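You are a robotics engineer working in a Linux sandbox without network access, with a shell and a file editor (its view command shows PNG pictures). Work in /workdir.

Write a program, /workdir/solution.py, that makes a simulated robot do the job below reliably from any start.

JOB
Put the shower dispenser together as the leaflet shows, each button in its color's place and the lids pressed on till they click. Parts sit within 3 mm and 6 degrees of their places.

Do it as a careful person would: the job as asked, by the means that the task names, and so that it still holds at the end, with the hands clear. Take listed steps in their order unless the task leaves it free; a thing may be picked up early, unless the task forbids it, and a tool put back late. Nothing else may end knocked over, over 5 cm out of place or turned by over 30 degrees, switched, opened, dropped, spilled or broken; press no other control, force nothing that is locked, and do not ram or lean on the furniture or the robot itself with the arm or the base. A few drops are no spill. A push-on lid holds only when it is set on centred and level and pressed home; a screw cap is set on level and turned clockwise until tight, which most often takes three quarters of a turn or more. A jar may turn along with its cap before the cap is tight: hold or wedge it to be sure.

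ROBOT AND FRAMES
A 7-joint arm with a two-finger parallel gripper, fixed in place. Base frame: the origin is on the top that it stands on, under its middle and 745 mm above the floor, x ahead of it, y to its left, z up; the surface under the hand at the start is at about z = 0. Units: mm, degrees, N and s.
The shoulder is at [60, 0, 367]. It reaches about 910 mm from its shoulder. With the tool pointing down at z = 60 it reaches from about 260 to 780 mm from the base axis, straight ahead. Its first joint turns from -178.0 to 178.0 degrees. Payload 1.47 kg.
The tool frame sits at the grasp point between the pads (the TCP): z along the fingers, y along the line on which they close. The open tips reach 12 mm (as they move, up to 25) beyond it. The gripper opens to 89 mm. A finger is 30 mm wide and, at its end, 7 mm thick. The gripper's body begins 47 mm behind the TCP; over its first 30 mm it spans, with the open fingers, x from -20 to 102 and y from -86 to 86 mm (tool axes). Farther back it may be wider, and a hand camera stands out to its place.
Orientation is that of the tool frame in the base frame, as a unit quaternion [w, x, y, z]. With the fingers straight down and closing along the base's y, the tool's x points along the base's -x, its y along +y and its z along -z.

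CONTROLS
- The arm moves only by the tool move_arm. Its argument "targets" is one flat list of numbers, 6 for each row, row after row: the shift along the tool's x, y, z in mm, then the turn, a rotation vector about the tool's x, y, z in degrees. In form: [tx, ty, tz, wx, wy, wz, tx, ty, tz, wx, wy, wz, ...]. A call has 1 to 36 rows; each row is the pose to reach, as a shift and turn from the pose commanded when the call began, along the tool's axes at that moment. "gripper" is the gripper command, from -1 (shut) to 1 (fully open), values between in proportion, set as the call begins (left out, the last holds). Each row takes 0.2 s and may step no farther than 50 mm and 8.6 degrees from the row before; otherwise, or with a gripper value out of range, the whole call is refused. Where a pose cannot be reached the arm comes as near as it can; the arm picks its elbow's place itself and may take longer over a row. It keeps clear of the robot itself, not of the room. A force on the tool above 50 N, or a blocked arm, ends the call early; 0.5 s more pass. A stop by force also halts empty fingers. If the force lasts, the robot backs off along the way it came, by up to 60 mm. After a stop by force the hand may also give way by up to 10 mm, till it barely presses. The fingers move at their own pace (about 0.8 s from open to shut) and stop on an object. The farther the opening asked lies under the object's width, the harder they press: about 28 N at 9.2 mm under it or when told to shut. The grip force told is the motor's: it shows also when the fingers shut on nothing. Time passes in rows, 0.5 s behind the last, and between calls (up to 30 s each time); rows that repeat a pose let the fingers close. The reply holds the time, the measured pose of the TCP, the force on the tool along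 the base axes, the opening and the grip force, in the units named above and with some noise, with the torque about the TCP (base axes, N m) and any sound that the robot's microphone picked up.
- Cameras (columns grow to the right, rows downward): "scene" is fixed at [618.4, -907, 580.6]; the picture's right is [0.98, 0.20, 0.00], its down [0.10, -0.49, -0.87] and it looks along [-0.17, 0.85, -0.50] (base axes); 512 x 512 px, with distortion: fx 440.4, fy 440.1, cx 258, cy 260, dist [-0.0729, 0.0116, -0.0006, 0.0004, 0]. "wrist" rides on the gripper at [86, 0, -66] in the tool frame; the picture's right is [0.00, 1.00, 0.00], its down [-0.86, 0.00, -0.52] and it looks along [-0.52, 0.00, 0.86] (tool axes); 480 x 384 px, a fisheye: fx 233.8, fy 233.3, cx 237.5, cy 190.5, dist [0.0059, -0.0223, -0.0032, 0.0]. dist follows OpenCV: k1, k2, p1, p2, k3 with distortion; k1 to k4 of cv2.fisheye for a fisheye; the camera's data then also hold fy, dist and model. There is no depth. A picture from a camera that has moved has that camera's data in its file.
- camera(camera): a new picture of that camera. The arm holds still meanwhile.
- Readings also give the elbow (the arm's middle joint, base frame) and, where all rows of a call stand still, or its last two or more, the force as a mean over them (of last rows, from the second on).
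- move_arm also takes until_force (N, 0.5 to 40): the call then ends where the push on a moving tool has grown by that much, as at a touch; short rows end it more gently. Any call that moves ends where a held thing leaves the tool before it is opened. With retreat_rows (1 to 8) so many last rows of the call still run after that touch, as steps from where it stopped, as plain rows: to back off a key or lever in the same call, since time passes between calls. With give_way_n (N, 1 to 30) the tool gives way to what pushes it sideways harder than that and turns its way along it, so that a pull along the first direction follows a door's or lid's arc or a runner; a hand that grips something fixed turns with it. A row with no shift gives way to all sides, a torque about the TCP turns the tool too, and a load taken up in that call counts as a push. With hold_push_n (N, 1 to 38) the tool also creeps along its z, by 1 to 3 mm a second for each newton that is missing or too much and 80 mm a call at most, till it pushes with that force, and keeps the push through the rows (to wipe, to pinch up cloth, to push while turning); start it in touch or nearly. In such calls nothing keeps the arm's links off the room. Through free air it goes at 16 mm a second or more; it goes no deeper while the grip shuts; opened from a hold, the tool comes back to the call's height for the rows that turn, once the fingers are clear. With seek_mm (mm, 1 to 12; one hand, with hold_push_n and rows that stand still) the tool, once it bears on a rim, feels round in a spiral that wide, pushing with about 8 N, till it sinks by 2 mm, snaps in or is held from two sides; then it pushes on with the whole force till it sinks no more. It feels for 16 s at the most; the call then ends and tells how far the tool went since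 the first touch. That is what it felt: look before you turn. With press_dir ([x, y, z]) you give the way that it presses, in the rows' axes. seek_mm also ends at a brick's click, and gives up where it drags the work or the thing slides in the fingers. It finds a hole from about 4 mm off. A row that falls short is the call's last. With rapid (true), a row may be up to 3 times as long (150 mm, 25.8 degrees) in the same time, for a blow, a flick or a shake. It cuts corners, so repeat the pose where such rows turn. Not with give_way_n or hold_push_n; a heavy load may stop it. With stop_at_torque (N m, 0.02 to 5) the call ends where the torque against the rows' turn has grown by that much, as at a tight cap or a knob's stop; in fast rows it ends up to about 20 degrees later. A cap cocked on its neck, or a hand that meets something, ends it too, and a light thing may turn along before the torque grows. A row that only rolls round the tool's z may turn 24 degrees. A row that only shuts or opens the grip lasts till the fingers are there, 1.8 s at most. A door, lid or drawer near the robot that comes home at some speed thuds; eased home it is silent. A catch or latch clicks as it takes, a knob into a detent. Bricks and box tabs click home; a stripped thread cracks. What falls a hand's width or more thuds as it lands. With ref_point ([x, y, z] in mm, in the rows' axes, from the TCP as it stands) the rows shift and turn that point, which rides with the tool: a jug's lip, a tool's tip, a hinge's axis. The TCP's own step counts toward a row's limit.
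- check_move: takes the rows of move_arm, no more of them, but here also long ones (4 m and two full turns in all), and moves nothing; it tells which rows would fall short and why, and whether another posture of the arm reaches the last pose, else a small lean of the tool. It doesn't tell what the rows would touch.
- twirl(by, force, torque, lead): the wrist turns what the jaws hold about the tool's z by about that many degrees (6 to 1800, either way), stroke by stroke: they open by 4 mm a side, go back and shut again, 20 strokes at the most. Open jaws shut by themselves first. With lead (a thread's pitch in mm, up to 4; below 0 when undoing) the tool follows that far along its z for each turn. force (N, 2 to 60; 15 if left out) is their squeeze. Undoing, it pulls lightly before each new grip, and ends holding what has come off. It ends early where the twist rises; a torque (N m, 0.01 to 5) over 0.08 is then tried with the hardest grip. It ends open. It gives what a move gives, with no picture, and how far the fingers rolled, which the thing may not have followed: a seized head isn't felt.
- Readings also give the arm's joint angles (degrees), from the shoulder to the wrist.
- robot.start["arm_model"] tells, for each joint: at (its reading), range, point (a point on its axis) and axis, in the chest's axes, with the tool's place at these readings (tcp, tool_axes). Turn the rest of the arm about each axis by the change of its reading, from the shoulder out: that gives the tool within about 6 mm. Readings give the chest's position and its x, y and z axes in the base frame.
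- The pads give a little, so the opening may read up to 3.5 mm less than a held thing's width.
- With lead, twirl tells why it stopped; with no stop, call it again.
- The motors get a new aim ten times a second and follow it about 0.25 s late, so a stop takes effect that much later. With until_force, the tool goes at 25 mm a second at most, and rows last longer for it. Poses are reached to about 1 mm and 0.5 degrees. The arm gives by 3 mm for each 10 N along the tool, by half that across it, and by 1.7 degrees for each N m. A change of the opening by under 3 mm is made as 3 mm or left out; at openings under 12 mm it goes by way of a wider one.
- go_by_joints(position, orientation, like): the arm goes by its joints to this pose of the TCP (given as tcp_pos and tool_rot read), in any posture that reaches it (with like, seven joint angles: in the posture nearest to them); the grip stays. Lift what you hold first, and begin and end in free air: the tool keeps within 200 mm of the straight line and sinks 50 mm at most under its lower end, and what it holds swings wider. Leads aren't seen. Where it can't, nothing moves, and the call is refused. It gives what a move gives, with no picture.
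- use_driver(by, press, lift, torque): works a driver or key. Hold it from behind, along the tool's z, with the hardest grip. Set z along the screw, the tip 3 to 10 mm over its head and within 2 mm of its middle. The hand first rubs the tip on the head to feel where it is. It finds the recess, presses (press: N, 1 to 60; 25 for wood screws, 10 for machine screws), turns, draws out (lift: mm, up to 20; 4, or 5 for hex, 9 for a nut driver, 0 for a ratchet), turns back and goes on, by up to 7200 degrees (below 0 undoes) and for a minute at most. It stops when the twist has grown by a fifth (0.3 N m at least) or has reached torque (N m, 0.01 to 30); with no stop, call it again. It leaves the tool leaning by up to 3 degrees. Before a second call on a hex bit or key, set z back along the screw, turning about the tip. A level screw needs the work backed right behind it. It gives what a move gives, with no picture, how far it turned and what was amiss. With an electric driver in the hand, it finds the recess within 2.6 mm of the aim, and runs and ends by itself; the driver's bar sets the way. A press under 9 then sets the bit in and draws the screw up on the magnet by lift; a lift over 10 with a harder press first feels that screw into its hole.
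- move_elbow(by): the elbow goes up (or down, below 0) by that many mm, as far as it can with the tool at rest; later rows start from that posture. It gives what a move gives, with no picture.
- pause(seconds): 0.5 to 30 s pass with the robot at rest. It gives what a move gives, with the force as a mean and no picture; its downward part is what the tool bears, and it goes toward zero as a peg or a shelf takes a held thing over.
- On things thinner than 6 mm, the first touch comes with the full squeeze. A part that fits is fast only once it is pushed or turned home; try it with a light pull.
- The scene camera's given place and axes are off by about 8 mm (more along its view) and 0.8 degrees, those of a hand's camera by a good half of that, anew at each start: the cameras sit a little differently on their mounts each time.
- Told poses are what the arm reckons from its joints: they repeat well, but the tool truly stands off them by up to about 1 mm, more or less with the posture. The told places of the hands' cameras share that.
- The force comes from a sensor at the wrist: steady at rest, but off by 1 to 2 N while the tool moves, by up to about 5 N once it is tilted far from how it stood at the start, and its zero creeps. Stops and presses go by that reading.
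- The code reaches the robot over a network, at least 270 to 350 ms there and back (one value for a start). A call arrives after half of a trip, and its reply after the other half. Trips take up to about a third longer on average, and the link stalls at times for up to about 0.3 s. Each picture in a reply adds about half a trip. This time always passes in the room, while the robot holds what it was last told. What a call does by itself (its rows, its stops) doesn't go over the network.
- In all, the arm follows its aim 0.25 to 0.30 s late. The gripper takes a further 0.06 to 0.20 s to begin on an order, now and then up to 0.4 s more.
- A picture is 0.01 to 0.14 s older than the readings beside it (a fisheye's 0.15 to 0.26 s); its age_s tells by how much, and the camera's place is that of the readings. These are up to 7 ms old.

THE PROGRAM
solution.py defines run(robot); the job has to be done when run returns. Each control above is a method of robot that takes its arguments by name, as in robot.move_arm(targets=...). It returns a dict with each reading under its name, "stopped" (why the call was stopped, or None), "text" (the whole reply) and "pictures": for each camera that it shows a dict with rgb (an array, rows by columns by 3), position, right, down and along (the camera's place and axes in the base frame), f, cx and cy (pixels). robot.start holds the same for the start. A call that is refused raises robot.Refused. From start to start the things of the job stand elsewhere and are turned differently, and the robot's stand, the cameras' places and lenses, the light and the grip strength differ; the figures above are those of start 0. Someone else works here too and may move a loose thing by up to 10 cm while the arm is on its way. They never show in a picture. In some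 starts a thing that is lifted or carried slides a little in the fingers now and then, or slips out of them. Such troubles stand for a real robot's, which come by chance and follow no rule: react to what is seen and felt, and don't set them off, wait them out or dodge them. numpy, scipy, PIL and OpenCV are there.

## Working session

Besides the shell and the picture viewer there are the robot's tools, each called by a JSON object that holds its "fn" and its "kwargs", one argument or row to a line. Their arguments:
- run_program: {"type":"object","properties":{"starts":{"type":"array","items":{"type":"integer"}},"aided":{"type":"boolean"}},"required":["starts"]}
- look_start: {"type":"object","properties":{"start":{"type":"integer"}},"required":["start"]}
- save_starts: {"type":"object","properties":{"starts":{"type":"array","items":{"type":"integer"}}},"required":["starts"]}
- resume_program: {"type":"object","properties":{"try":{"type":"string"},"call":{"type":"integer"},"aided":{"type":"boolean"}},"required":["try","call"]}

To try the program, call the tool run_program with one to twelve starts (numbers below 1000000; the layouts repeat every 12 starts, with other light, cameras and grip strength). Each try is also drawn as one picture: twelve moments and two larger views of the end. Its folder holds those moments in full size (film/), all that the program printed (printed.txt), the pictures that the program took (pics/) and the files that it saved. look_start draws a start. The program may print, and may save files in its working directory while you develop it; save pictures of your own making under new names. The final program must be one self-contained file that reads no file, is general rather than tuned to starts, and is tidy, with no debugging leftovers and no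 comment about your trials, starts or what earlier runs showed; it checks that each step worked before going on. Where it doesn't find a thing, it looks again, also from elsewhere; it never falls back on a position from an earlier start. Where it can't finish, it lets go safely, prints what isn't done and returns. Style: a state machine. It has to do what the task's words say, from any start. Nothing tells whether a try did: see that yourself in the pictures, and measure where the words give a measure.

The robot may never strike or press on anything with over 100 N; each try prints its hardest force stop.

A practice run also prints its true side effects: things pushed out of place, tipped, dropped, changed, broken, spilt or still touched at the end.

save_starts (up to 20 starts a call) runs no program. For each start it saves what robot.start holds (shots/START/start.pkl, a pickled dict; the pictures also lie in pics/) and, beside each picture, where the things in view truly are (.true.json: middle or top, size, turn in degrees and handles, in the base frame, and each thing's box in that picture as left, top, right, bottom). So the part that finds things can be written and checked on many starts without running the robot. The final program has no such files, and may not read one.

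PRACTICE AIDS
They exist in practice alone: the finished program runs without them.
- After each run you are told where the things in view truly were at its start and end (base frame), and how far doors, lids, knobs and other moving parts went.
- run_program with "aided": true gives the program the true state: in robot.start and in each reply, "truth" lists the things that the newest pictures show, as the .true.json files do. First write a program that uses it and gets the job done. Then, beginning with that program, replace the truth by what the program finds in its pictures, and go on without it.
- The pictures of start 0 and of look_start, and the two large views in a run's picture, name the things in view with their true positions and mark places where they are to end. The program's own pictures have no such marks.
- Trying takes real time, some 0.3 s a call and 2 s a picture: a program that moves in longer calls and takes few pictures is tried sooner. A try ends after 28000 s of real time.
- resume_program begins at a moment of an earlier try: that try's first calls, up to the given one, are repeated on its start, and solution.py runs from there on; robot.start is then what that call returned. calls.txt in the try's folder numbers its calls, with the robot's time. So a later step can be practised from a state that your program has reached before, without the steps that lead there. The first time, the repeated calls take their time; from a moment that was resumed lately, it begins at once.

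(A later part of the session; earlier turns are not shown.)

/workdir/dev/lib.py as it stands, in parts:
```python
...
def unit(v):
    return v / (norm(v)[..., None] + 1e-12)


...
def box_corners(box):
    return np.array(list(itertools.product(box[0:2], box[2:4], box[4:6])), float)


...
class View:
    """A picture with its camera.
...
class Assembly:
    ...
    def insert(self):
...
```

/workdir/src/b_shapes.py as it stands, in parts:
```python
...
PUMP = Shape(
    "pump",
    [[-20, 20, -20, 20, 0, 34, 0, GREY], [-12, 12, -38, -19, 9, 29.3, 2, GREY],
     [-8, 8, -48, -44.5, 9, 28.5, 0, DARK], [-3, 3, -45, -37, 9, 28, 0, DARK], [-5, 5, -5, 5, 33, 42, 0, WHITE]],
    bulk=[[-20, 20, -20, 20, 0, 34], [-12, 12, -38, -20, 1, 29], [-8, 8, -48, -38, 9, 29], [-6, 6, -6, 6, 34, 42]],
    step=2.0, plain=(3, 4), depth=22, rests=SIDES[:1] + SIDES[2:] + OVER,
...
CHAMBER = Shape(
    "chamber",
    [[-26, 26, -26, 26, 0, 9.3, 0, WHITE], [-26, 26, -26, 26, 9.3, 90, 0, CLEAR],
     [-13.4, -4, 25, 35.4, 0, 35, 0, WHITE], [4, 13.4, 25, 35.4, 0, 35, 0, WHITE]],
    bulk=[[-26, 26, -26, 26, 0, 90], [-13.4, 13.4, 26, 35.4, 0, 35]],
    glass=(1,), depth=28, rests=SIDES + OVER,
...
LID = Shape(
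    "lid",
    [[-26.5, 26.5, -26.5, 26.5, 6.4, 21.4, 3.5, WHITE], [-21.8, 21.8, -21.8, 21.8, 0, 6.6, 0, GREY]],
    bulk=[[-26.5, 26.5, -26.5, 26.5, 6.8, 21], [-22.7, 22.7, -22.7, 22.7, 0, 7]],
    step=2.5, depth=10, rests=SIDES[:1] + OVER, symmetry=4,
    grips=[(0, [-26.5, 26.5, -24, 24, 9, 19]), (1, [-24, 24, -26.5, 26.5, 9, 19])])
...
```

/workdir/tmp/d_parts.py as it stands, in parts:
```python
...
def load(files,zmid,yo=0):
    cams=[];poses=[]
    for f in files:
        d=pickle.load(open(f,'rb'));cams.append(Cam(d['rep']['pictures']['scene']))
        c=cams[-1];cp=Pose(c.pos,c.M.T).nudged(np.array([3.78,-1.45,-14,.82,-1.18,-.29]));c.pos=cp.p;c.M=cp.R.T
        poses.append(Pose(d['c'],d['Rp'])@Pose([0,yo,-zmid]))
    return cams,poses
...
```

```bash
cd /workdir && cat src/k_job.py dev/dbg.py
```

```text
# ---------------------------------------------------------------- the job

IN_HAND = np.array([1.5, 0.3, 2.5, 0.5, 2.0, 0.3])
# Ways in which a part may have slid between the pads, the smallest first.
SLIDES = sorted(grid([0, -4, 4], [0], [0, 4, 8, 12, -4], [0], [0, -10, 10], [0]), key=lambda s: norm(s * [1, 1, 1, 1, 0.5, 1]))
# Offsets on the stand at which a part that does not go in is tried again.
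SEARCH = [(0, 0), (0, -1.7), (0, 1.7), (-2, -0.8), (2, -0.8), (0, -3.4), (-2, 1.7), (2, 1.7)]


class Assembly:
    """The state machine: each state does one step, checks it, and returns the next state."""

    MAX_STATES, MAX_SETBACKS = 400, 30

    def __init__(self, robot):
        self.robot, self.arm, self.scene = robot, Arm(robot), Scene()
        self.focus, self.visited = EVERYWHERE, []
        self.part = self.grasp = self.way = self.seat = self.target = self.hover = None
        self.clicked = False

    def run(self):
        state, setbacks = self.begin, 0
        for _ in range(self.MAX_STATES):
            try:
                state = state()
            except (Setback, self.robot.Refused) as setback:
                print(f"Setback: {setback}.")
                setbacks += 1
                self.focus = getattr(setback, "focus", None) or self.focus
                state = self.recover if setbacks < self.MAX_SETBACKS else None
            if not state:
                break
        self.withdraw()
        left = [str(seat) for seat in self.scene.seats if not seat.filled]
        print(f"Not done: {', '.join(left)}." if left else "The dispenser is put together.")

    # Getting about

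    def travel(self, goals, obstacles, opening=0.0):
        """Takes the hand to one of some postures, with a load low over the table if it can; False if there is no way."""
        arm, table, refused = self.arm, self.scene.table, []
        for careful, (goal, _) in itertools.product((True, False) if arm.load else (False,), goals):
            ends = np.array([arm.pose.p, tool_at(goal).p])

            def allowed(q):
                tcp = link_frames(q)[-1][0]
                safe = (tcp[:, 2] < ends[:, 2].max() + 130) & (table.inset(tcp) > min(table.inset(ends).min() - 10, 80))
                return np.all([safe | (not careful)] + [np.abs(q - bad).max(1) > 10 for bad in refused], 0)

            for _ in range(3):
                path = obstacles.joint_path(arm.joints, goal, max(arm.opening, opening), arm.load, allowed)
                if not path:
                    break
                failed = arm.follow(path)
                if failed is None:
                    return True
                refused.append(failed)
        return False

    def look_from(self, tools):
        """A picture from the first of some tool poses that the arm can get to, or None."""
        obstacles = self.scene.obstacles(floor=CARRY_HEIGHT)
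        for tool in tools:
            if obstacles.tool_clearance([tool], self.arm.opening) > 15:
                goals = [goal for goal in obstacles.reach(tool) if goal[1] < 8]
                if self.travel(goals[:3], obstacles):
                    return self.arm.look()
        return None

    def overview(self, least_area):
        """Adds the overview that shows most that is new, if it shows enough."""
        poses = self.scene.table.survey_poses(*self.focus, self.scene.fixtures())
        view = self.look_from(tool for area, tool in poses if area > least_area
                              and all(norm(tool.p - place) > 90 for place in self.visited))
        if view:
            self.visited.append(view.tool.p)
            self.scene.add(view)
        return view

    @staticmethod
    def aimed_at(point, heading, distance, lean=0.0):
        """The tool pose from which the camera looks straight at a point."""
        R = tool_axes(heading, lean)
        return Pose(point - R @ (WRIST_CAMERA.p + distance * WRIST_CAMERA.R[:, 2]), R)

    def stand_views(self, turn_by, distance, point=(0, 10, 60)):
        stand = self.scene.stand
        return [self.aimed_at(stand.to_world(point), stand.yaw + 90 + turn_by + aside, distance + more, lean)
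                for more in (0, 60) for aside, lean in itertools.product((0, 20, -20), (0, -20))]

    def release(self, opening):
        self.arm.load = None
        self.arm.set_opening(opening)
        self.back_out()

    def back_out(self):
        """Draws the hand straight out to the height it came in from."""
        if self.hover:
            self.arm.move(Pose(self.hover.p + (self.arm.pose.p - self.way.tool.p) * [1, 1, 0] * self.way.upright, self.arm.pose.R))
            self.hover = None

    def withdraw(self):
        """Sets down what is still held and leaves the hand clear."""
        arm = self.arm
        try:
            self.back_out()
            if arm.load:
                try:
                    self.put_aside()()
                except Setback:
                    pass
            if arm.load:
                arm.move(arm.pose.shifted(-arm.pose.p[2] * Z), step=8, until_force=4)
                arm.load = None
                arm.set_opening(self.grasp.width + 12)
            arm.move(arm.pose.shifted(max(290 - arm.pose.p[2], 0) * Z))
        except (Setback, self.robot.Refused) as setback:
            print(f"Setback: {setback}.")

    # States that look

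    def begin(self):
        pictures, arm = self.robot.start["pictures"], self.arm
        self.scene.table.add(View(pictures["scene"]), self.scene.fixtures())
        self.scene.add(View(pictures["wrist"], arm.opening))
        arm.move(arm.pose.shifted(max(360 - arm.pose.p[2], 0) * Z), opening=Arm.WIDE)
        return self.survey

    def survey(self):
        scene = self.scene
        while self.overview(40000 if self.focus is EVERYWHERE else 8000):
            pass
        if not (scene.leaflet or scene.find_leaflet()):
            raise Setback("the leaflet was not found", EVERYWHERE)
        if not (scene.stand and scene.stand_unmoved()) and not scene.find_stand(calibrate=not self.arm.mount.any()):
            raise Setback("the stand was not found", EVERYWHERE)
        return self.find_parts if self.arm.mount.any() else self.calibrate

    def calibrate(self):
        """Finds how the camera sits on the hand, from pictures of the stand from all sides."""
        scene = self.scene
        facing = wrap(np.degrees(np.arctan2(*(scene.stand.p - SHOULDER)[1::-1])) - scene.stand.yaw - 90)
        turns = sorted((0, 90, 180, 270), key=lambda turn_by: (turn_by - facing) % 360)
        views = [view for turn_by in turns if (view := self.look_from(self.stand_views(turn_by, 230)))]
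        for view in views:
            view.set_mount(scene.views[0].mount)
        if len(views) < 2:
            raise Setback("the stand could not be seen from close by", EVERYWHERE)
        stand, solids = scene.stand, [(BASE, MOUNT)]
        for reaches in (WIDE_REACHES, WIDE_REACHES, (3, 2, 1.5, 1.5)):
            stand = fit(STAND, stand, views + scene.views, solids, reaches=reaches, calibrate=True)
        if agreement(STAND, stand, views, solids)[0] < 0.45:
            raise Setback("the stand is not where it was seen", EVERYWHERE)
        self.arm.mount, scene.stand = views[0].mount, stand
        scene.views += views
        scene.redraw(self.arm.mount)
        scene.leaflet = fit(LEAFLET, scene.leaflet, scene.views, solids + [(stand, STAND.bulk)])
        return self.find_parts

    def find_parts(self):
        scene = self.scene
        if not any(seat.hue is not None for seat in scene.seats) and not scene.read_leaflet(scene.views):
            plan = scene.leaflet.to_world([PLAN_BARS[1], 0, 45])
            view = self.look_from(self.aimed_at(plan, scene.easel.yaw + 90 + aside, distance)
                                  for distance in (300, 380) for aside in (0, 30, -30))
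            if not (view and scene.read_leaflet([view])):
                raise Setback("the leaflet could not be read", EVERYWHERE)
        scene.find_parts(*self.focus)
        if scene.missing() and self.focus is not EVERYWHERE:
            self.focus = EVERYWHERE
            return self.survey
        while scene.missing() and self.overview(1500):
            scene.find_parts(*self.focus)
        self.focus = None
        return self.choose

    # States that work

    def choose(self):
        """Picks the next part of the leaflet's current step, and how to take it."""
        scene = self.scene
        step = next((seat.shape for seat in scene.seats if not seat.filled), None)
        if step is None:
            return self.inspect
        parts = [part for part in scene.loose if part.shape is step]
        for part in sorted(parts, key=lambda part: (part is not self.part, norm(part.spot - scene.stand.p))):
            planner = Planner(scene, part, margin=1.5)
            for _, grasp, way, seat in planner.plans(scene.seats_for(part))[:6]:
                if self.travel(way.goals[:4], planner.travel, way.opening):
                    self.part, self.grasp, self.way, self.seat = part, grasp, way, seat
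                    return self.pick
        raise Setback(f"no {step.name} was found within reach", EVERYWHERE)

    def locate(self, views):
        """Brings the chosen part's pose up to date from close pictures."""
        part, solids = self.part, self.scene.fixtures() + self.scene.others(self.part)
        pose = fit(part.shape, part.pose, views, solids)
        if agreement(part.shape, pose, views[-1:], solids)[0] < 0.4:
            raise Setback(f"the {part.shape.name} is not where it was seen", around(part.spot))
        part.pose = pose

    def pick(self):
        arm, part, grasp, way = self.arm, self.part, self.grasp, self.way
        arm.move(way.hover, opening=way.opening, settle=3)
        self.hover = way.hover
        views = [arm.look()]
        self.locate(views)
        out = way.hover.p - way.tool.p
        out *= (part.shape.depth + 14) / out[2]
        arm.reach((part.pose @ grasp.tool).shifted(out))
        views.append(arm.look())
        self.locate(views)
        tool = part.pose @ grasp.tool
        arm.move(tool.shifted(out * 0.8), settle=0)
        arm.move(tool, step=5, until_force=7)
        if arm.pose.gap(tool)[0] > 2.5:
            raise Setback(f"the fingers met something on their way to the {part.shape.name}", around(part.spot))
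        arm.set_opening(0)
        if not -4 < arm.opening - grasp.width < 2:
            arm.set_opening(way.opening)
            raise Setback(f"the fingers did not close on the {part.shape.name}", around(part.spot))
        arm.load, arm.grip_width = grasp.load, arm.opening
        self.scene.loose.remove(part)
        self.back_out()
        return self.carry

    def check_load(self, view):
        """Finds in a picture how the held part sits in the fingers, and returns that grasp; None if it is unclear."""
        shape, held = self.grasp.load
        pads, best = view.tool @ Pose((0, 0, 12)), (0.0, None)
        for slide in SLIDES:
            start = pads.nudged(slide) @ pads.inv() @ view.tool @ held
            pose = fit(shape, start, [view], spread=IN_HAND, frame=pads, reaches=(3, 2, 1.5))
            merit = agreement(shape, pose, [view])[0] - 0.1 * slide.any()
            best = max(best, (merit, pose), key=lambda trial: trial[0])
            if best[0] > 0.6:
                break
        if best[0] < 0.3:
            return None
        grasp = Grasp(shape, best[1].inv() @ view.tool, self.grasp.width)
        self.arm.load = grasp.load
        return grasp

    def carry(self):
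        """Takes the held part over its seat, if this grasp serves for that."""
        grasp = self.check_load(self.arm.look())
        planner = Planner(self.scene, self.part, margin=0.0)
        seating = grasp and self.seat and planner.seating(grasp, self.seat)
        if seating and self.travel(seating[1].goals, planner.travel):
            self.target, self.way = seating
            return self.insert
        return self.put_aside

    def put_aside(self):
        """Takes the held part over a clearing, turned so that it can be taken up in a better grasp."""
        arm, scene, part = self.arm, self.scene, self.part
        grasp = Grasp(part.shape, arm.load[1].inv(), self.grasp.width)
        planner = Planner(scene, part, margin=1.5)
        for seats in (scene.seats_for(part), []):
            staging = planner.staging(grasp, seats)
            if staging and self.travel(staging[2].goals, planner.travel):
                _, self.target, self.way = staging
                return self.set_down
        raise Setback(f"there is no way to put the {part.shape.name} anywhere")

    def set_down(self):
        arm, way = self.arm, self.way
        self.hover = way.hover
        self.check_load(arm.look())
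        tool = self.target @ arm.load[1].inv()
        out = way.hover.p - way.tool.p
        arm.reach(tool.shifted(out * 15 / out[2]))
        arm.move(tool.shifted(-3 * Z), step=2, until_force=4)
        self.part.pose = Pose((arm.pose @ arm.load[1]).p * [1, 1, 0] + self.target.p * Z, self.target.R)
        self.scene.loose.append(self.part)
        self.release(way.opening)
        return self.recover if self.focus else self.choose

    def sight_seat(self, local):
        """Takes a picture and returns where a place on the stand is and the tool pose that puts the held part there."""
        scene, view = self.scene, self.arm.look()
        grasp = self.check_load(view)
        if not grasp:
            raise Setback(f"it is unclear how the {self.part.shape.name} sits in the fingers")
        solids = [(BASE, MOUNT), *scene.built(), (view.tool @ grasp.load[1], grasp.shape.bulk)]
        stand = fit(STAND, scene.stand, [view], solids, spread=np.array([2, 2, 0.4, 0.1, 0.1, 0.6]))
        if agreement(STAND, stand, [view], solids)[0] < 0.35:
            raise Setback("the stand is not where it was seen", around(scene.stand.p))
        return stand @ local, stand @ local @ grasp.tool

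    def lower(self, bottom):
        """Lowers the held part in short steps, yielding to side forces, until it bears, clicks or is low enough."""
        arm, seat = self.arm, self.seat
        rest, push = arm.force, np.zeros(3)
        for _ in range(45):
            height = arm.pose.p[2] - bottom
            if arm.clicked or height < seat.stop + 0.5 or push[2] > (seat.press if height < 4 else min(seat.press, 8)):
                break
            side = push * [1, 1, 0]
            excess = norm(side) - 0.8 - 0.3 * push[2]
            sliding = 6 < height < seat.entry - 5 and push[2] < 1
            down = min(4.0 if sliding else 1.5, height - seat.stop)
            arm.shift(unit(side) * (excess > 0) * min(0.3 + 0.15 * excess, 0.8) - down * Z)
            push = arm.force - rest
        return arm.pose.p[2] - bottom

    def insert(self):
        arm, scene, seat = self.arm, self.scene, self.seat
        self.hover = self.way.hover
        local = scene.stand.inv() @ self.target
        arm.reach(self.sight_seat(local)[1].shifted((seat.entry + 12) * Z))
        self.target, _ = self.sight_seat(local)
        start = self.target.p + (seat.entry + 3) * Z
        for offset in SEARCH:
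            for _ in range(2):
                arm.shift(start + scene.stand.R @ [*offset, 0] - (arm.pose @ arm.load[1]).p)
            short = self.lower(arm.pose.p[2] - (arm.pose @ arm.load[1]).p[2] + self.target.p[2])
            if arm.clicked or short < max(seat.stop + 1.5, 3):
                break
            arm.shift((seat.entry + 5 - short) * Z)
        else:
            raise Setback(f"the {seat} stopped {short:.0f} mm short of its seat")
        self.clicked = arm.clicked
        arm.shift(max(arm.force[2] - 1.5, 0) * 0.3 * Z)
        self.release(self.way.opening)
        return self.verify

    def verify(self):
        """Checks that the part sits in its place, with a second look from elsewhere if in doubt."""
        seat = self.seat
        if not self.scene.seated(seat, self.arm.look()):
            view = self.look_from(self.stand_views(0, 200, seat.local.p))
            if not (view and self.scene.seated(seat, view)):
                raise Setback(f"the {seat} does not sit in its place", around(self.scene.stand.p))
        seat.filled = True
        return self.press if seat.shape is LID and not self.clicked else self.choose

    def press(self):
        """Presses a lid that has not clicked yet home with the shut fingertips."""
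        arm, seat = self.arm, self.seat
        top = self.target.to_world([0, 0, 21]) + finger_reach(0) * Z
        obstacles = self.scene.obstacles(floor=CARRY_HEIGHT)
        arm.set_opening(0)
        tools = [Pose(top + 30 * Z, tool_axes(self.scene.stand.yaw + turn_by)) for turn_by in (90, 0, 180, 270)]
        if any(self.travel(obstacles.reach(tool), obstacles) for tool in tools):
            above = Pose(top + 30 * Z, arm.pose.R)
            arm.reach(above.shifted(-20 * Z))
            arm.move(above.shifted(-45 * Z), step=1, until_force=35)
            self.clicked = arm.clicked
            arm.move(above.shifted(30 * Z), opening=Arm.WIDE)
        if not self.clicked:
            seat.filled = False
            raise Setback(f"the {seat} did not click", around(self.scene.stand.p))
        return self.verify

    def inspect(self):
        """Looks the whole dispenser over."""
        scene = self.scene
        for turn_by in (0, 60, -60):
            view = self.look_from(self.stand_views(turn_by, 230, (0, -10, 110)))
            if view:
                [scene.seated(seat, view) for seat in scene.seats]
        return None

    def recover(self):
        """Draws the hand out, frees it, and has the table looked at again where the setback asks for that."""
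        arm, scene = self.arm, self.scene
        self.back_out()
        if arm.load:
            return self.put_aside
        if not self.focus:
            return self.choose
        arm.set_opening(Arm.WIDE)
        self.visited, scene.views = [], []
        scene.table.forget()
        scene.add(arm.look())
        return self.survey


def run(robot):
    Assembly(robot).run()


# ======== development only
import pickle as _pk, time as _time, traceback as _tb
np.set_printoptions(precision=1, suppress=True, linewidth=170)
LOG = []; _f = open('log.txt', 'w')
def log(*a): print(*a, file=_f, flush=True)
class Spy:
    def __init__(self, robot): self.r = robot; self.start = robot.start; self.Refused = robot.Refused; self.t = 0; self.n = 0; self.truth = robot.start.get('truth')
    def __getattr__(self, name):
        fn = getattr(self.r, name)
        def call(**kw):
            self.n += 1
            try: r = fn(**kw)
            except self.Refused as e:
                log(f'   #{self.n} {name} REFUSED {e}', np.array(kw.get('like', []))); raise
            self.t = r.get('time_s', self.t); self.last = r
            if name == 'camera': self.truth = r.get('truth'); self.pic = r['pictures'][kw['camera']]
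            else:
                extra = {k: v for k, v in kw.items() if k not in ('targets', 'position', 'orientation', 'like')}
                snd = [l for l in r.get('text', '').split('\n') if any(w in l for w in ('heard',))]
                log(f"   #{self.n} {self.t:.0f}s {name} {extra or ''} -> {np.array(r['tcp_pos'])} F{np.array(r['ft_force'])} w{r['width']}", (r['stopped'] or '')[:40], *snd)
            return r
        return call
def _wrap(cls, name, after=None):
    fn = getattr(cls, name)
    def w(self, *a, **k):
        if after is None: log(f'{name} t={self.robot.t:.0f}', self.part.shape.name if self.part else '', self.seat or '')
        r = fn(self, *a, **k)
        if after: after(self, a, r)
        return r
    setattr(cls, name, w)
for _n in 'survey calibrate find_parts choose pick carry set_down insert verify recover put_aside press inspect withdraw'.split():
    if hasattr(Assembly, _n): _wrap(Assembly, _n)
def _P(p): return None if p is None else (p.p, p.R)
JOB = None
def _look(self, a, view):
    import sys
    f = sys._getframe(2); chain = []
    while f and len(chain) < 12: chain.append(f.f_code.co_name); f = f.f_back
    j = JOB; sc = j.scene
    LOG.append(dict(n=self.robot.n, pic=self.robot.pic, truth=self.robot.truth, opening=self.opening, mount=self.mount, where=[c for c in chain if c != 'w'][:2],
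        load=self.load and (self.load[0].name, _P(self.load[1])), part=j.part and (j.part.shape.name, _P(j.part.pose)), stand=_P(sc.stand), leaflet=_P(sc.leaflet),
        loose=[(p.shape.name, _P(p.pose)) for p in sc.loose], filled=[s.filled for s in sc.seats], seat=j.seat and sc.seats.index(j.seat)))
    log(f'   #{self.robot.n} look {len(LOG) - 1}', LOG[-1]['where'])
_wrap(Arm, 'look', _look)
_agreement = agreement
def agreement(shape, pose, views, solids=()):
    import sys
    r = _agreement(shape, pose, views, solids); who = sys._getframe(1).f_code.co_name
    if who not in ('recognise',): log(f'     {who} {shape.name} agree {r[0]:.2f}/{r[1]} at {pose.p} rot {turn_vector(rot(2, -pose.yaw) @ pose.R)[:2]} yaw {pose.yaw:.1f}')
    return r
_wrap(Assembly, 'check_load', lambda s, a, r: log('     held', bool(r), s.arm.load[1].p, turn_vector(s.arm.load[1].R.T @ tool_axes(90).T)))
_wrap(Scene, 'find_parts', lambda s, a, r: log('     parts', [(p.shape.name, *p.spot[:2].round().astype(int).tolist(), round(p.pose.yaw), *([p.pose.R[2].round().tolist()] if p.pose.R[2, 2] < .9 else [])) for p in s.loose], 'missing', s.missing()))
_init = Setback.__init__
def _si(self, reason, *a, **k): log('SETBACK', reason); _init(self, reason, *a, **k)
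Setback.__init__ = _si
def run(robot):
    global JOB
    JOB = Assembly(Spy(robot))
    if 'tweak' in globals(): tweak(JOB)
    try: JOB.run()
    except Exception: log(_tb.format_exc()); print(_tb.format_exc()[-900:])
    finally:
        _pk.dump(LOG, open('log.pkl', 'wb')); log('mount', np.round(JOB.arm.mount, 2).tolist())
```

```bash
cd /workdir && cat dev/viz.py dev/ins.py dev/mkset.py dev/picks.py dev/score.py; ls dev runs; cat dev/t16.py
```

```text
import sys; sys.path.insert(0,'/workdir/dev')
from lib import *
import pickle, json, time, glob
np.set_printoptions(precision=2,suppress=True,linewidth=170)
def draw(view,shape,pose,solids=(),size=400,pad=20,text=None):
    m=Marks(view,shape,pose,2.0,solids); uv=view.project(pose.to_world(m.points))
    cs=view.project(pose.to_world(shape.corners)); cs=np.clip(cs,0,view.size)
    c=(cs.min(0)+cs.max(0))/2;k=size/(np.ptp(cs,axis=0).max()+pad);A=np.array([[k,0,size/2-k*c[0]],[0,k,size/2-k*c[1]]])
    im=cv2.warpAffine(view.rgb[:,:,::-1].copy(),A,(size,size),flags=cv2.INTER_CUBIC)
    for p,a in zip(uv*k+A[:,2],m.agreement): cv2.circle(im,(int(p[0]*16),int(p[1]*16)),18,(0,220,0) if a>.5 else (0,0,255),-1,cv2.LINE_AA,4)
    if text: cv2.putText(im,text,(4,16),0,0.5,(0,255,255),1,cv2.LINE_AA)
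    return im
def mont(ims,f='tmp/a.png',n=4):
    ims=list(ims)
    while len(ims)%n: ims.append(ims[0]*0)
    cv2.imwrite(f,np.vstack([np.hstack(ims[i:i+n]) for i in range(0,len(ims),n)]))
KINDS={'dispenser stand':(STAND,0),'pump':(PUMP,14),'soap chamber':(CHAMBER,-5),'chamber lid':(LID,0)}
def truth_pose(t):
    shape,dy=KINDS.get(t['name'],(BUTTON,0))
    return shape,Pose.flat(*t['centre'][:2],t['yaw'])@Pose((0,dy,0))
def truth(s):
    out={}
    for f in sum([glob.glob(f'/workdir/shots/{k}/pics/*.true.json') for k in range(s%12,32,12)],[]):
        for t in json.load(open(f))['things']: out[(t['name'],*t['centre'])]=t
    return list(out.values())
SHAPES={k.name:k for k in (STAND,PUMP,BUTTON,CHAMBER,LID)}
def load_log(run):
    L=pickle.load(open(f'/workdir/runs/{run}/log.pkl','rb'))
    for e in L: e['view']=View(e['pic'],e['opening'],e['mount'])
    return L
def true_near(e,shape,p):
    c=[(truth_pose(t)[1],t) for t in e['truth'] or [] if truth_pose(t)[0] is shape and t['name']!='leaflet']
    return min(c,key=lambda x:norm(x[0].p-p)) if c else (None,None)
import re,sys,numpy as np
run=sys.argv[1]; only=sys.argv[2] if len(sys.argv)>2 else ''
lines=open(f'/workdir/runs/{run}/log.txt').read().split('\n')
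yaw=0; on=False; buf=[]; p0=None
num=lambda s:np.array([float(x) for x in s.split()])
def flush():
    global buf
    if buf: print('    ',' '.join(buf)[:int(sys.argv[3]) if len(sys.argv)>3 else 900]); buf=[]
for l in lines:
    m=re.search(r'sight_seat stand agree (\S+) at \[(.*?)\].*yaw (\S+)',l)
    if m: yaw=np.radians(float(m[3])); S=np.array([[np.cos(yaw),-np.sin(yaw),0],[np.sin(yaw),np.cos(yaw),0],[0,0,1]]); p0=None
    if l.startswith('insert'): flush(); on=only in l; armed=0
    if l and not l.startswith(' ') and not l.startswith(('insert','verify','SETB')): flush(); on=False
    if not on: continue
    if 'sight_seat' in l: armed+=1
    m=re.search(r'#(\d+) \d+s move_arm (\{.*\})? -> \[(.*?)\] F\[(.*?)\] w(\S+) (.*)',l)
    if m and armed>=2 and not m[2]:
        p,F=num(m[3]),num(m[4])
        if p0 is None: p0=p; F0=F; buf.append(f'#{m[1]} z0={p[2]}')
        d=S.T@(p-p0); f=S.T@(F-F0)
        if np.abs(f).max()>0.8 or m[6].strip(): buf.append(f'({d[0]:.1f},{d[1]:.1f},{d[2]:.1f} F{f[0]:.0f},{f[1]:.0f},{f[2]:.0f}{m[6].strip()[:30]})')
        else: buf.append(f'{d[2]:.0f}')
    elif l.startswith(('insert','SETB')) or 'seated' in l and 'agree' in l: flush(); print(l[:150])
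flush()
# gathers close pick views with true poses into dev/close.pkl
import sys,os; sys.path.insert(0,'/workdir/dev')
from viz import *
f='/workdir/dev/close.pkl'; D=pickle.load(open(f,'rb')) if os.path.exists(f) else {}
for run in sys.argv[1:]:
    L=pickle.load(open(f'/workdir/runs/{run}/log.pkl','rb')); seen=[]
    for i,e in enumerate(L):
        if e['where'][0]=='pick' and L[i-1]['where'][0]=='pick' and e['truth']:
            sh=SHAPES[e['part'][0]]; P=Pose(*e['part'][1]); T,t=true_near(e,sh,P.p)
            if T is None or norm(T.p-P.p)>8 or P.R[2,2]<.9 or abs(t['centre'][2]-sh.middle[2])>2: continue
            if any(norm(T.p-s)<30 for s in seen): continue
            seen.append(T.p)
            D[run[4:]+f':{i}']=dict(name=sh.name,views=[(x['pic'],x['opening'],x['mount']) for x in L[i-1:i+1]],pose=(T.p,T.R),stand=e['stand'],loose=e['loose'])
pickle.dump(D,open(f,'wb')); print({n:sum(d['name']==n for d in D.values()) for n in SHAPES})
import sys; sys.path.insert(0,'/workdir/dev')
from viz import *
for run in sys.argv[1:]:
    L=pickle.load(open(f'/workdir/runs/{run}/log.pkl','rb')); out=[]
    for i,e in enumerate(L):
        if e['where'][0]=='pick' and L[i-1]['where'][0]=='pick':
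            sh=SHAPES[e['part'][0]]; P=Pose(*e['part'][1]); T,t=true_near(e,sh,P.p)
            if T is None: continue
            per=360/sh.symmetry; dy=(wrap(P.yaw-T.yaw)+per/2)%per-per/2
            s=f"{sh.name[0]}{'' if abs(dy)<4 else f'[{dy:.0f}]'}{'' if P.R[2,2]>.9 else '~'}"
            if not out or out[-1][0]!=s or sh.name[0]==s: out.append([s,i])
    print(run,' '.join(f'{i}:{s}' for s,i in out[:24]))
from lay import *
def compare(scene,s,verbose=True):
    t,E,stand,parts,fixed=layout(s%12); out=[]; errs=[]
    left=list(scene.loose)
    for n,shape,P in parts:
        c=[p for p in left if p.shape is shape and norm(p.spot[:2]-P.to_world(shape.middle)[:2])<15]
        if not c: out.append(f'MISSING {n} {P.p[:2].round()}'); continue
        p=c[0]; left.remove(p); tw=P.twist_to(p.pose); per=360/shape.symmetry
        dy=(wrap(p.pose.yaw-P.yaw)+per/2)%per-per/2
        if p.pose.R[2,2]<.9: out.append(f'REST {n} {P.p[:2].round()} {p.pose.R[2].round()}')
        elif abs(dy)>5: out.append(f'YAW {n} {round(dy)}')
        else: errs.append(norm(tw[:2]))
        if shape is BUTTON and not scene.seats[3+['orange','purple','green'].index(n.split()[0])].takes(p,scene.seats): out.append(f'HUE {n}')
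    out+=[f'EXTRA {p.shape.name} {p.spot.round()}' for p in left]
    return out,np.round(np.max(errs),1)
dev:
base.py
calib.pkl
cam.py
close.pkl
dbg.py
errs.py
held.py
ins.py
inserts.pkl
kin.py
lay.py
layouts.pkl
layouts.py
lib.py
mkset.py
picks.py
score.py
shrink.py
t1.py
t10.py
t11.py
t12.py
t13.py
t14.py
t15.py
t16.py
t17.py
t18.py
t19.py
t2.py
t20.py
t21.py
t22.py
t3.py
t4.py
t5.py
t6.py
t7.py
t8.py
t9.py
viz.py
x1.py

runs:
002_start1
003_start9
004_start5
005_start5
006_start5
007_start5
008_start5
009_start5
011_start0
011_start1
011_start10
011_start11
011_start2
011_start3
011_start4
011_start5
011_start6
011_start7
011_start8
011_start9
012_start11
013_start2
013_start7
014_start0
015_start0
016_start0
017_start0
018_start0
019_start0
019_start1
020_start1
021_start0
022_start12
022_start13
022_start14
022_start15
022_start16
022_start17
import sys; sys.path.insert(0,'/workdir/dev')
from viz import *
import lib
D=pickle.load(open('dev/close.pkl','rb'))
np.set_printoptions(precision=2)
L=lambda s:np.array([[s*11.7,28,35],[s*11.7,31,35],[s*11.7,34,35],[s*8.5,34,35],[s*5.5,34,35]])
def steps(v,P):
    out=[]
    for s in (1,-1):
        f=lambda pts:v.sample(v.lightness,P.to_world(pts)).mean()
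        a=f(L(s)); out.append(min(a-f(grid([s*18.5],[29,32,35],[35])),a-f(grid([s*5,s*9,s*12],[40],[35]))))
    return out
for k,d in D.items():
    if d['name']!='chamber': continue
    vs=[View(*x) for x in d['views']]; P=fit(CHAMBER,Pose(*d['pose']),vs)
    for v in vs:
        pa=Patch(v,P.p,[])
        print(k,unit(P.to_local(v.eye)).round(1),*[f"| {np.array(steps(v,Q))} a{agreement(CHAMBER,Q,[v])[0]:.2f} {pa.scores(CHAMBER,Q)[16,16]:.0f}" for Q in [P@Pose.flat(0,0,q) for q in (0,90,180,270)]])
```

View /workdir/start0/pics/000_scene.png

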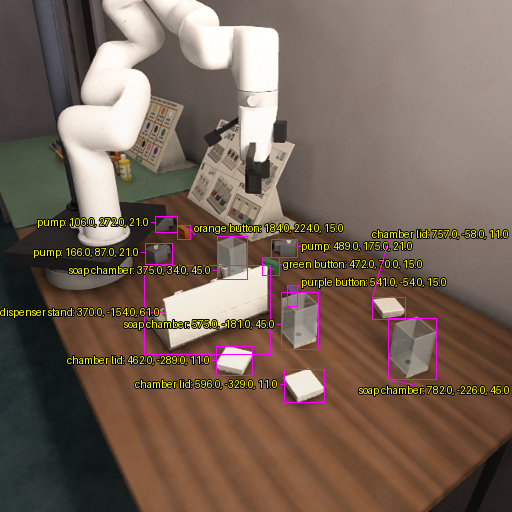

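```bash
cd /workdir && ls runs/022_start12 runs/021_start0 && cat runs/021_start0/printed.txt | head -30; grep -v '^ ' runs/021_start0/log.txt | tail -40; cat dev/lay.py
```

```text
runs/021_start0:
calls.txt
film
film.png
pics
printed.txt
solution.py

runs/022_start12:
calls.txt
film
film.png
log.pkl
log.txt
pics
printed.txt
solution.py
 124.0:0 122.7:0 121.1:0 119.6:0 117.6:0 116.6:0 115.5:0 115.3:4 115.2:5 115.2:9 115.2:10 115.1:13 115.2:15 115.1:16 113.9:18heard: snap 113.9:20 113.9:23 113.8:24 113.6:27 113.4:27 112.6:28 111.1:28 109.1:28 107.6:28 106.2:28
 133.2:0 132.1:0 131.1:0 129.0:0 128.8:2 128.8:4 128.7:8 128.7:11 128.7:13 128.7:14 128.7:18 128.7:19 128.7:22 128.7:25 128.7:27 128.7:27 128.7:31 128.6:33 128.6:36 128.6:37 128.6:40 128.6:42 128.6:45
from viz import *
LY=pickle.load(open('/workdir/dev/layouts.pkl','rb'))
FLOOR=np.array([[-3000,3000,-3000,3000,-100,0.]])
def layout(s):
    d=LY[s]; t=TableMap(); t.frame=Pose(*d['frame']); t.half=d['half']; E=Pose(*d['easel'])
    th=[(x['name'],*truth_pose(x)) for x in d['things']]
    stand=[p for n,k,p in th if k is STAND][0]; parts=[x for x in th if x[1] is not STAND]
    fixed=[(BASE,MOUNT,3),(t.frame,t.walls(),0),(E,EASEL,8),(E@LEAFLET_ON_EASEL,LEAFLET.bulk,8),(stand,STAND.bulk,1)]
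    return t,E,stand,parts,fixed
def scene_from(e,s):
    sc=Scene(); t=layout(s%12)[0]; sc.table.frame,sc.table.half=t.frame,t.half
    sc.stand=Pose(*e['stand']); sc.leaflet=Pose(*e['leaflet']); sc.loose=[Part(SHAPES[n],Pose(*p)) for n,p in e['loose']]
    for seat,f in zip(sc.seats,e['filled']): seat.filled=f
    return scgrep: runs/021_start0/log.txt: No such file or directory
```

```bash
cd /workdir && for r in runs/022_start1*; do echo == $r; grep -c '^pick' $r/log.txt; grep -n 'SETBACK' $r/log.txt | cut -d' ' -f2-8 | sort | uniq -c | sort -rn | head -8; grep -B4 'slipped out' $r/log.txt | cut -c1-170 | head -24; done
```

```text
== runs/022_start12
8
     29 no button was found within reach
      1 the left button does not sit in
== runs/022_start13
36
     18 the middle button stopped 19 mm short
      4 the middle button stopped 18 mm short
      3 the middle button stopped 17 mm short
      2 the middle button stopped 20 mm short
      1 the pump is not where it was
      1 the middle button stopped 22 mm short
      1 the middle button stopped 21 mm short
== runs/022_start14
6
     30 there is no way to put the
      1 the right button stopped 18 mm short
== runs/022_start15
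39
     23 the left button stopped 19 mm short
      4 the left button stopped 17 mm short
      3 the left button stopped 18 mm short
== runs/022_start16
35
     25 the fingers met something on their way
      1 the stand was not found
      1 the stand is not where it was
      1 the right chamber does not sit in
      1 the pump is not where it was
      1 it is unclear how the pump sits
== runs/022_start17
33
     17 the left button stopped 19 mm short
      9 the left button stopped 18 mm short
      3 the left button stopped 17 mm short
      1 the right button does not sit in
```

```bash
cd /workdir && grep -il 'thud' runs/*/printed.txt runs/*/calls.txt runs/*/log.txt 2>/dev/null; grep -i -m3 -B3 'thud' runs/01[4-9]*/printed.txt runs/020*/printed.txt 2>/dev/null | cut -c1-200 | head -40; head -5 runs/022_start12/calls.txt; grep -n 'held' runs/022_start1[2-7]/log.txt | awk '{print $1,$4,$5,$6,$7,$8,$9,$10,$11,$12}' | head -30
```

```text
runs/019_start1/log.txt
1 1.6 s move_arm
2 5.5 s go_by_joints
3 5.9 s camera
4 8.3 s go_by_joints
5 8.7 s camera
runs/022_start12/log.txt:48: [ -9.8 -14. 31.2] [-34.9 -35.1 85. ] 
runs/022_start12/log.txt:55: [ -9.8 -14. 31.1] [-34.9 -35.1 84.9]  
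runs/022_start12/log.txt:78: [-0. -0. 35.9] [-0.3 -0.2 -0.1]   
runs/022_start12/log.txt:83: [ 0.2 0. 36. ] [ 0.2 -0.3 -0.1]
runs/022_start12/log.txt:88: [ 0.3 0.1 35.8] [-0.1 -0.4 -0.1]  
runs/022_start12/log.txt:122: [-1.1 0.1 35.9] [ 0.2 -0.1 0.2]  
runs/022_start12/log.txt:127: [-0.9 0.1 36.1] [ 0.5 -0.1 0.1]  
runs/022_start12/log.txt:133: [-0.8 0.1 39.8] [-1.1 -0.2 -0. ]  
runs/022_start12/log.txt:211: [ 3.4 -14. 26.8] [11.1 11. 89.5]  
runs/022_start12/log.txt:219: [ 2.8 -14.1 26.9] [10.5 10.6 89.5]  
runs/022_start12/log.txt:240: [ 0.1 -0.1 35.8] [-0.2 0.1 -0.2]  
runs/022_start12/log.txt:245: [-0.1 -0.1 35.9] [-0.2 0.1 -0.1]   
runs/022_start12/log.txt:250: [ 0.2 -0.1 35.8] [ 0. 0.1 -0.1] 
runs/022_start12/log.txt:285: [-4.7 0. 31.5] [-15.2 -0. 0. ]  
runs/022_start12/log.txt:290: [-5.1 -0.1 31.9] [-14.5 0.1 -0. ]  
runs/022_start12/log.txt:295: [-5. -0. 31.9] [-14.4 0.1 -0. ]  
runs/022_start12/log.txt:331: [-0.3 0. 33.3] [ 1.4 -0.1 0. ] 
runs/022_start12/log.txt:336: [ 0.4 0.1 32.4] [ 1.4 -0.1 0. ]
runs/022_start12/log.txt:341: [ 0.2 0.1 32.7] [ 1.4 -0.2 0. ]
runs/022_start12/log.txt:379: [-4.7 -0. 31.4] [-16.5 0. -0. ]  
runs/022_start12/log.txt:385: [-5.6 0.1 34.3] [-15. -0.1 0. ]  
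runs/022_start12/log.txt:390: [-5.3 0. 34.2] [-14.5 -0.1 0. ]  
runs/022_start13/log.txt:52: [-0.6 0.7 36.3] [ 0.1 -0.1 0.3]  
runs/022_start13/log.txt:57: [-0.7 0.8 36.3] [-0. -0.3 0.3]   
runs/022_start13/log.txt:62: [-0.7 0.7 36.3] [-0.1 -0.2 0.3]   
runs/022_start13/log.txt:105: [-0.9 0.6 35.2] [ 0.1 -0.2 0.1]  
runs/022_start13/log.txt:110: [-1.1 0.7 35.4] [-0.3 -0.3 0.1]   
runs/022_start13/log.txt:115: [-0.9 0.6 35.2] [-0.2 -0.2 0.1]   
runs/022_start13/log.txt:149: [ 9.5 -13.3 27.2] [24.4 24.1 87.8]  
runs/022_start13/log.txt:156: [ 9.3 -13.4 27.1] [24.5 24.5 87.7]  
```

```bash
cd /workdir && grep -i -B7 -A1 'thud' runs/019_start1/log.txt | cut -c1-190 | head -50; sed -n 395,470p runs/022_start12/log.txt | cut -c1-150 | grep -v move_arm | head -20
```

```text
   #109 211s move_arm {'until_force': 7} -> [ 93.5 241.8  29.1] F[-0.4  0.1  0.4] w84.1 
   #110 213s move_arm {'gripper': -1.0} -> [ 93.6 242.1  29.4] F[-0.2  0.1  0.7] w67.9 
   #111 215s move_arm  -> [125.2 303.4 149.4] F[-0.5  0.3 -0.2] w67.9 
carry t=215 pump 
   #112 look 25 ['carry', 'run']
     check_load pump agree 0.74/88 at [110.  304.1 122. ] rot [-0.1 -0.2] yaw 63.3
     held [  8.7 -13.8  26.6] [23.7 23.7 87.8]
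   #113 219s go_by_joints  -> [365.1  21.9 147.4] F[-0.6 -1.8 -0.1] w24.4 the held thing left the tool; the comman heard: thud
SETBACK the pump slipped out of the fingers
--
     check_load lid agree 0.63/70 at [396.3  -2.5 120.7] rot [-1.6 -0. ] yaw -45.2
     held [ 1.2 -0.  30.5] [ 1.4 -0.1  0. ]
   #478 859s go_by_joints  -> [400.   -0.1 150.6] F[ 0.7 -0.2 -0.3] w52.8 
set_down t=859 lid left lid
   #479 look 98 ['set_down', 'run']
     check_load lid agree 0.61/71 at [400.5  -0.1 120.2] rot [-0.8  0.2] yaw 90.1
     held [ 0.9 -0.1 30.7] [ 2.3 -0.  -0. ]
   #480 861s move_arm  -> [399.8   0.4  90.3] F[ 0.4  0.  -0.1] w1.2 stopped in row 3: the held thing left th heard: thud
SETBACK the lid slipped out of the fingers
--
   #682 1197s move_arm {'until_force': 7} -> [514.3  -6.1  31.7] F[0.4 0.1 0.5] w68.7 
   #683 1200s move_arm {'gripper': -1.0} -> [514.5  -6.1  31.6] F[ 0.7 -0.1  0.6] w52.8 
   #684 1202s move_arm  -> [513.8  -5.1 150.7] F[0.6 0.2 0.3] w52.8 
carry t=1202 lid right lid
   #685 look 131 ['carry', 'run']
     check_load lid agree 0.61/70 at [513.9  -5.  119.7] rot [-0.1 -2.2] yaw 44.3
     held [-0.4  0.  31.3] [ 1.7  1.6 90. ]
   #686 1205s go_by_joints  -> [506.9  88.1 180.1] F[0.1 1.3 0.4] w6.7 the held thing left the tool; the comman heard: thud
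SETBACK the lid slipped out of the fingers
verify t=433 button left button
   #238 look 52 ['verify', 'run']
     seated button agree 0.35/85 at [401.4 -75.1  57. ] rot [ 0.1 -0.1] yaw -135.6
   #239 435s go_by_joints  -> [389.6 -61.1 161.3] F[ 0.1 -0.1 -0.4] w60.0 
   #240 look 53 ['look_from', 'verify']
     seated button agree 0.09/85 at [400.9 -73.3  56.6] rot [ 0.2 -0.1] yaw -135.2
SETBACK the left button does not sit in its place
recover t=435 button left button
   #242 look 54 ['recover', 'run']
survey t=438 button left button
   #243 443s go_by_joints  -> [ 292.9 -134.7  380.1] F[ 1.   0.3 -0.4] w88.8 
   #244 look 55 ['look_from', 'overview']
   #245 446s go_by_joints  -> [ 350.2 -290.3  368.1] F[ 1.2  0.8 -0.6] w88.8 
   #246 look 56 ['look_from', 'overview']
     stand_unmoved stand agree 0.71/756 at [ 371.1 -154.2    0.3] rot [ 0.2 -0.2] yaw -135.2
find_parts t=446 button left button
     parts [('chamber', 782, -226, 36), ('lid', 758, -59, 22), ('lid', 596, -329, 35), ('chamber', 574, -182, -52), ('lid', 463, -291, 81), ('chamber'
survey t=446 button left button
   #247 454s go_by_joints  -> [400.5 -10.  382.4] F[ 1.3 -0.1 -0.6] w88.8 
   #248 456s go_by_joints  -> [250.1 190.2 379.6] F[ 0.6 -0.8 -0.3] w88.8 
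```

```bash
cd /workdir && grep -l check_move runs/*/solution.py | head; grep -h -i -m4 'short\|would' runs/00*/printed.txt runs/01[23]*/printed.txt | cut -c1-420 | head -12; grep -m3 REFUSED runs/022_start14/log.txt | cut -c1-300; grep -B12 -m1 'fingers met' runs/022_start16/log.txt | cut -c1-160
```

```text
runs/012_start11/solution.py
check [  1. 330. 420.] [-103.  172.  150.] would fall short: row 12, 13, 14, 15, 16, 17, 18, 19, 20 (row 12: the arm would meet the robot's body; short by 8.0 mm and 0.0 degrees; no clear posture reaches the last pose from here)
check [  1. 330. 420.] [-103.  172.  420.] would fall short: row 12, 13, 14, 15, 16, 17, 18, 19, 20 (row 12: the arm would meet the robot's body; short by 10.0 mm and 0.0 degrees; no clear posture reaches the last pose from here)
check [  1. 330. 420.] [-103.  172.  600.] would fall short: row 10, 11, 12, 13, 14, 15, 16, 17, 18, 19, 20 (row 10: the arm would meet the robot's body; short by 7.0 mm and 0.0 degrees; no clear posture reaches the last pose from here)
check [  1. 330. 420.] [-103.  172.  800.] would fall short: row 8, 9, 10, 11, 12, 13, 14, 15, 16, 17, 18, 19, 20 (row 8: the arm would meet the robot's body; short by 19.0 mm and 0.0 degrees; no clear posture reaches the last pose from here)
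   #4 go_by_joints REFUSED it found no way there; nothing moved [-84.4 -40.6   9.9 148.3 -76.6 -19.2  69.5]
   #5 go_by_joints REFUSED it found no way there; nothing moved [-84.  -41.2  -2.  140.9 -77.5 -13.3  69.5]
   #95 go_by_joints REFUSED it found no way there; nothing moved [-16.   15.9 -44.6 140.8 -76.2 -14.1   8.2]
     parts [('lid', 753, -268, 30), ('chamber', 716, -129, -66), ('lid', 471, -402, 71), ('chamber', 578, -32, 76), ('lid', 383, -309, 53), ('button', 242, 291,
choose t=266 pump left pump
   #154 274s go_by_joints  -> [223.   -0.  155.7] F[0.4 0.1 0.1] w88.7 
pick t=274 pump left pump
   #155 276s move_arm {'gripper': 0.25984251968503935} -> [223.5  -0.  155.9] F[-0.1 -0.2  0.1] w56.0 
   #156 look 33 ['pick', 'run']
     locate pump agree 0.72/138 at [223.6  -0.8   0.2] rot [-0.  0.] yaw -36.6
   #157 279s move_arm  -> [223.5  -0.6  72.1] F[ 0.  -0.1  0. ] w56.0 
   #158 look 34 ['pick', 'run']
     locate pump agree 0.62/161 at [223.2  -1.2   0.8] rot [-0.1 -0. ] yaw -36.6
   #159 280s move_arm  -> [222.6  -0.8  64.5] F[ 0.3 -0.2  0.2] w56.0 
   #160 281s move_arm {'until_force': 7} -> [223.1  -1.3  61.7] F[0.5 0.2 0. ] w56.0 
SETBACK the fingers met something on their way to the pump
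```

```bash
cd /workdir && cat > dev/moved.py <<'E'
import sys; sys.path.insert(0,'/workdir/dev')
from viz import *
for run in sys.argv[1:]:
    L=pickle.load(open(f'/workdir/runs/{run}/log.pkl','rb')); last=None
    for i,e in enumerate(L):
        for t in e['truth'] or []:
            if t['name']=='dispenser stand':
                c=np.array([*t['centre'][:2],t['yaw']])
                if last is not None and np.abs(c-last).max()>1.5: print(run,i,e['n'],e['where'],last,'->',c,'tool',View(e['pic']).tool.p, 'prev',View(L[i-1]['pic']).tool.p)
                last=c
E
export OMP_NUM_THREADS=1; python3 dev/moved.py 022_start12 022_start13 022_start14 022_start15 022_start16 022_start17; grep -n -v '^  ' runs/022_start16/log.txt | sed -n 1,40p | cut -c1-80 | tr '\n' '|'; python3 - <<'E'
import sys; sys.path.insert(0,'/workdir/dev')
from viz import *
from scipy.spatial import ConvexHull
for sh,com in ((PUMP,[0,-4,17.5]),(CHAMBER,[0,2,35]),(LID,[0,0,12])):
    pts=np.concatenate([box_corners(b) for b in sh.boxes]); h=ConvexHull(pts)
    seen=[]
    for eq in h.equations:
        if any(np.allclose(eq,s,atol=1e-4) for s in seen): continue
        seen.append(eq); n=eq[:3]; foot=np.array(com)-n*(n@com+eq[3])
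        others=[e for e in h.equations if not np.allclose(e,eq,atol=1e-4)]
        if max(e[:3]@foot+e[3] for e in others)<1e-6:
            ax=np.cross(n,-Z); ang=np.degrees(np.arccos(-n[2])); print(sh.name,n.round(2),(unit(ax)*ang).round(1),'h',-(n@com+eq[3]).round(1))
E
```

```text
022_start16 180 830 ['sight_seat', 'insert'] [456.  61.  45.] -> [446.  89.  33.] tool [391.88  15.8  175.93] prev [223.38   0.1  110.23]
2:survey t=2  |28:calibrate t=38  |39:find_parts t=60  |41:choose t=60  |45:pick t=88 pump right pump|56:carry t=100 pump right pump|64:insert t=110 pump right pump|117:SETBACK it is unclear how the pump sits in the fingers|118:recover t=112 pump right pump|120:put_aside t=115 pump right pump|122:set_down t=119 pump right pump|130:choose t=128 pump right pump|132:pick t=133 pump right pump|143:carry t=145 pump right pump|148:insert t=149 pump right pump|170:verify t=169 pump right pump|173:choose t=169 pump right pump|176:pick t=175 pump middle pump|187:carry t=187 pump middle pump|209:insert t=209 pump middle pump|231:verify t=229 pump middle pump|234:choose t=229 pump middle pump|241:pick t=242 pump left pump|248:SETBACK the pump is not where it was seen|249:recover t=246 pump left pump|253:survey t=250 pump left pump|265:find_parts t=266 pump left pump|267:choose t=266 pump left pump|269:pick t=274 pump left pump|278:SETBACK the fingers met something on their way to the pump|279:recover t=281 pump left pump|283:survey t=286 pump left pump|299:find_parts t=309 pump left pump|301:choose t=309 pump left pump|308:pick t=325 pump left pump|317:SETBACK the fingers met something on their way to the pump|318:recover t=332 pump left pump|322:survey t=336 pump left pump|340:find_parts t=360 pump left pump|342:choose t=360 pump left pump|pump [-1. -0. -0.] [  0.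 -90.   0.] h 20.0
pump [-0. -1.  0.] [90. -0.  0.] h 44.0
pump [-0.47  0.    0.88] [   0.  -151.9    0. ] h 24.0
pump [-0. -0. -1.] [0. 0. 0.] h 17.5
pump [ 1.  0. -0.] [-0. 90.  0.] h 20.0
pump [0. 1. 0.] [-90.   0.   0.] h 24.0
pump [ 0.   -0.3   0.95] [162.6   0.   -0. ] h 23.7
pump [-0.    0.47  0.88] [-151.9   -0.     0. ] h 25.9
pump [0.47 0.   0.88] [  0.  151.9   0. ] h 24.0
pump [-0. -0.  1.] [ 0. -0.  0.] h 24.5
chamber [ 0. -1.  0.] [90.  0. -0.] h 28.0
chamber [ 1. -0. -0.] [ 0. 90. -0.] h 26.0
chamber [-0. -0.  1.] [ 0. -0.  0.] h 55.0
chamber [-1.  0.  0.] [  0. -90.   0.] h 26.0
chamber [-0. -0. -1.] [0. 0. 0.] h 35.0
chamber [-0.6  0.8  0. ] [-72.1 -53.8   0. ] h 34.8
chamber [-0.  1.  0.] [-90.  -0.   0.] h 33.4
chamber [-0.    0.99  0.17] [-99.7  -0.    0. ] h 32.9
chamber [0.6 0.8 0. ] [-72.1  53.8   0. ] h 34.8
lid [ 0. -1.  0.] [90.  0. -0.] h 26.5
lid [ 1. -0. -0.] [ 0. 90. -0.] h 26.5
lid [-1. -0. -0.] [  0. -90.   0.] h 26.5
lid [ 0.  1. -0.] [-90.   0.   0.] h 26.5
lid [-0. -0.  1.] [ 0. -0.  0.] h 9.4
lid [-0. -0. -1.] [0. 0. 0.] h 12.0
```

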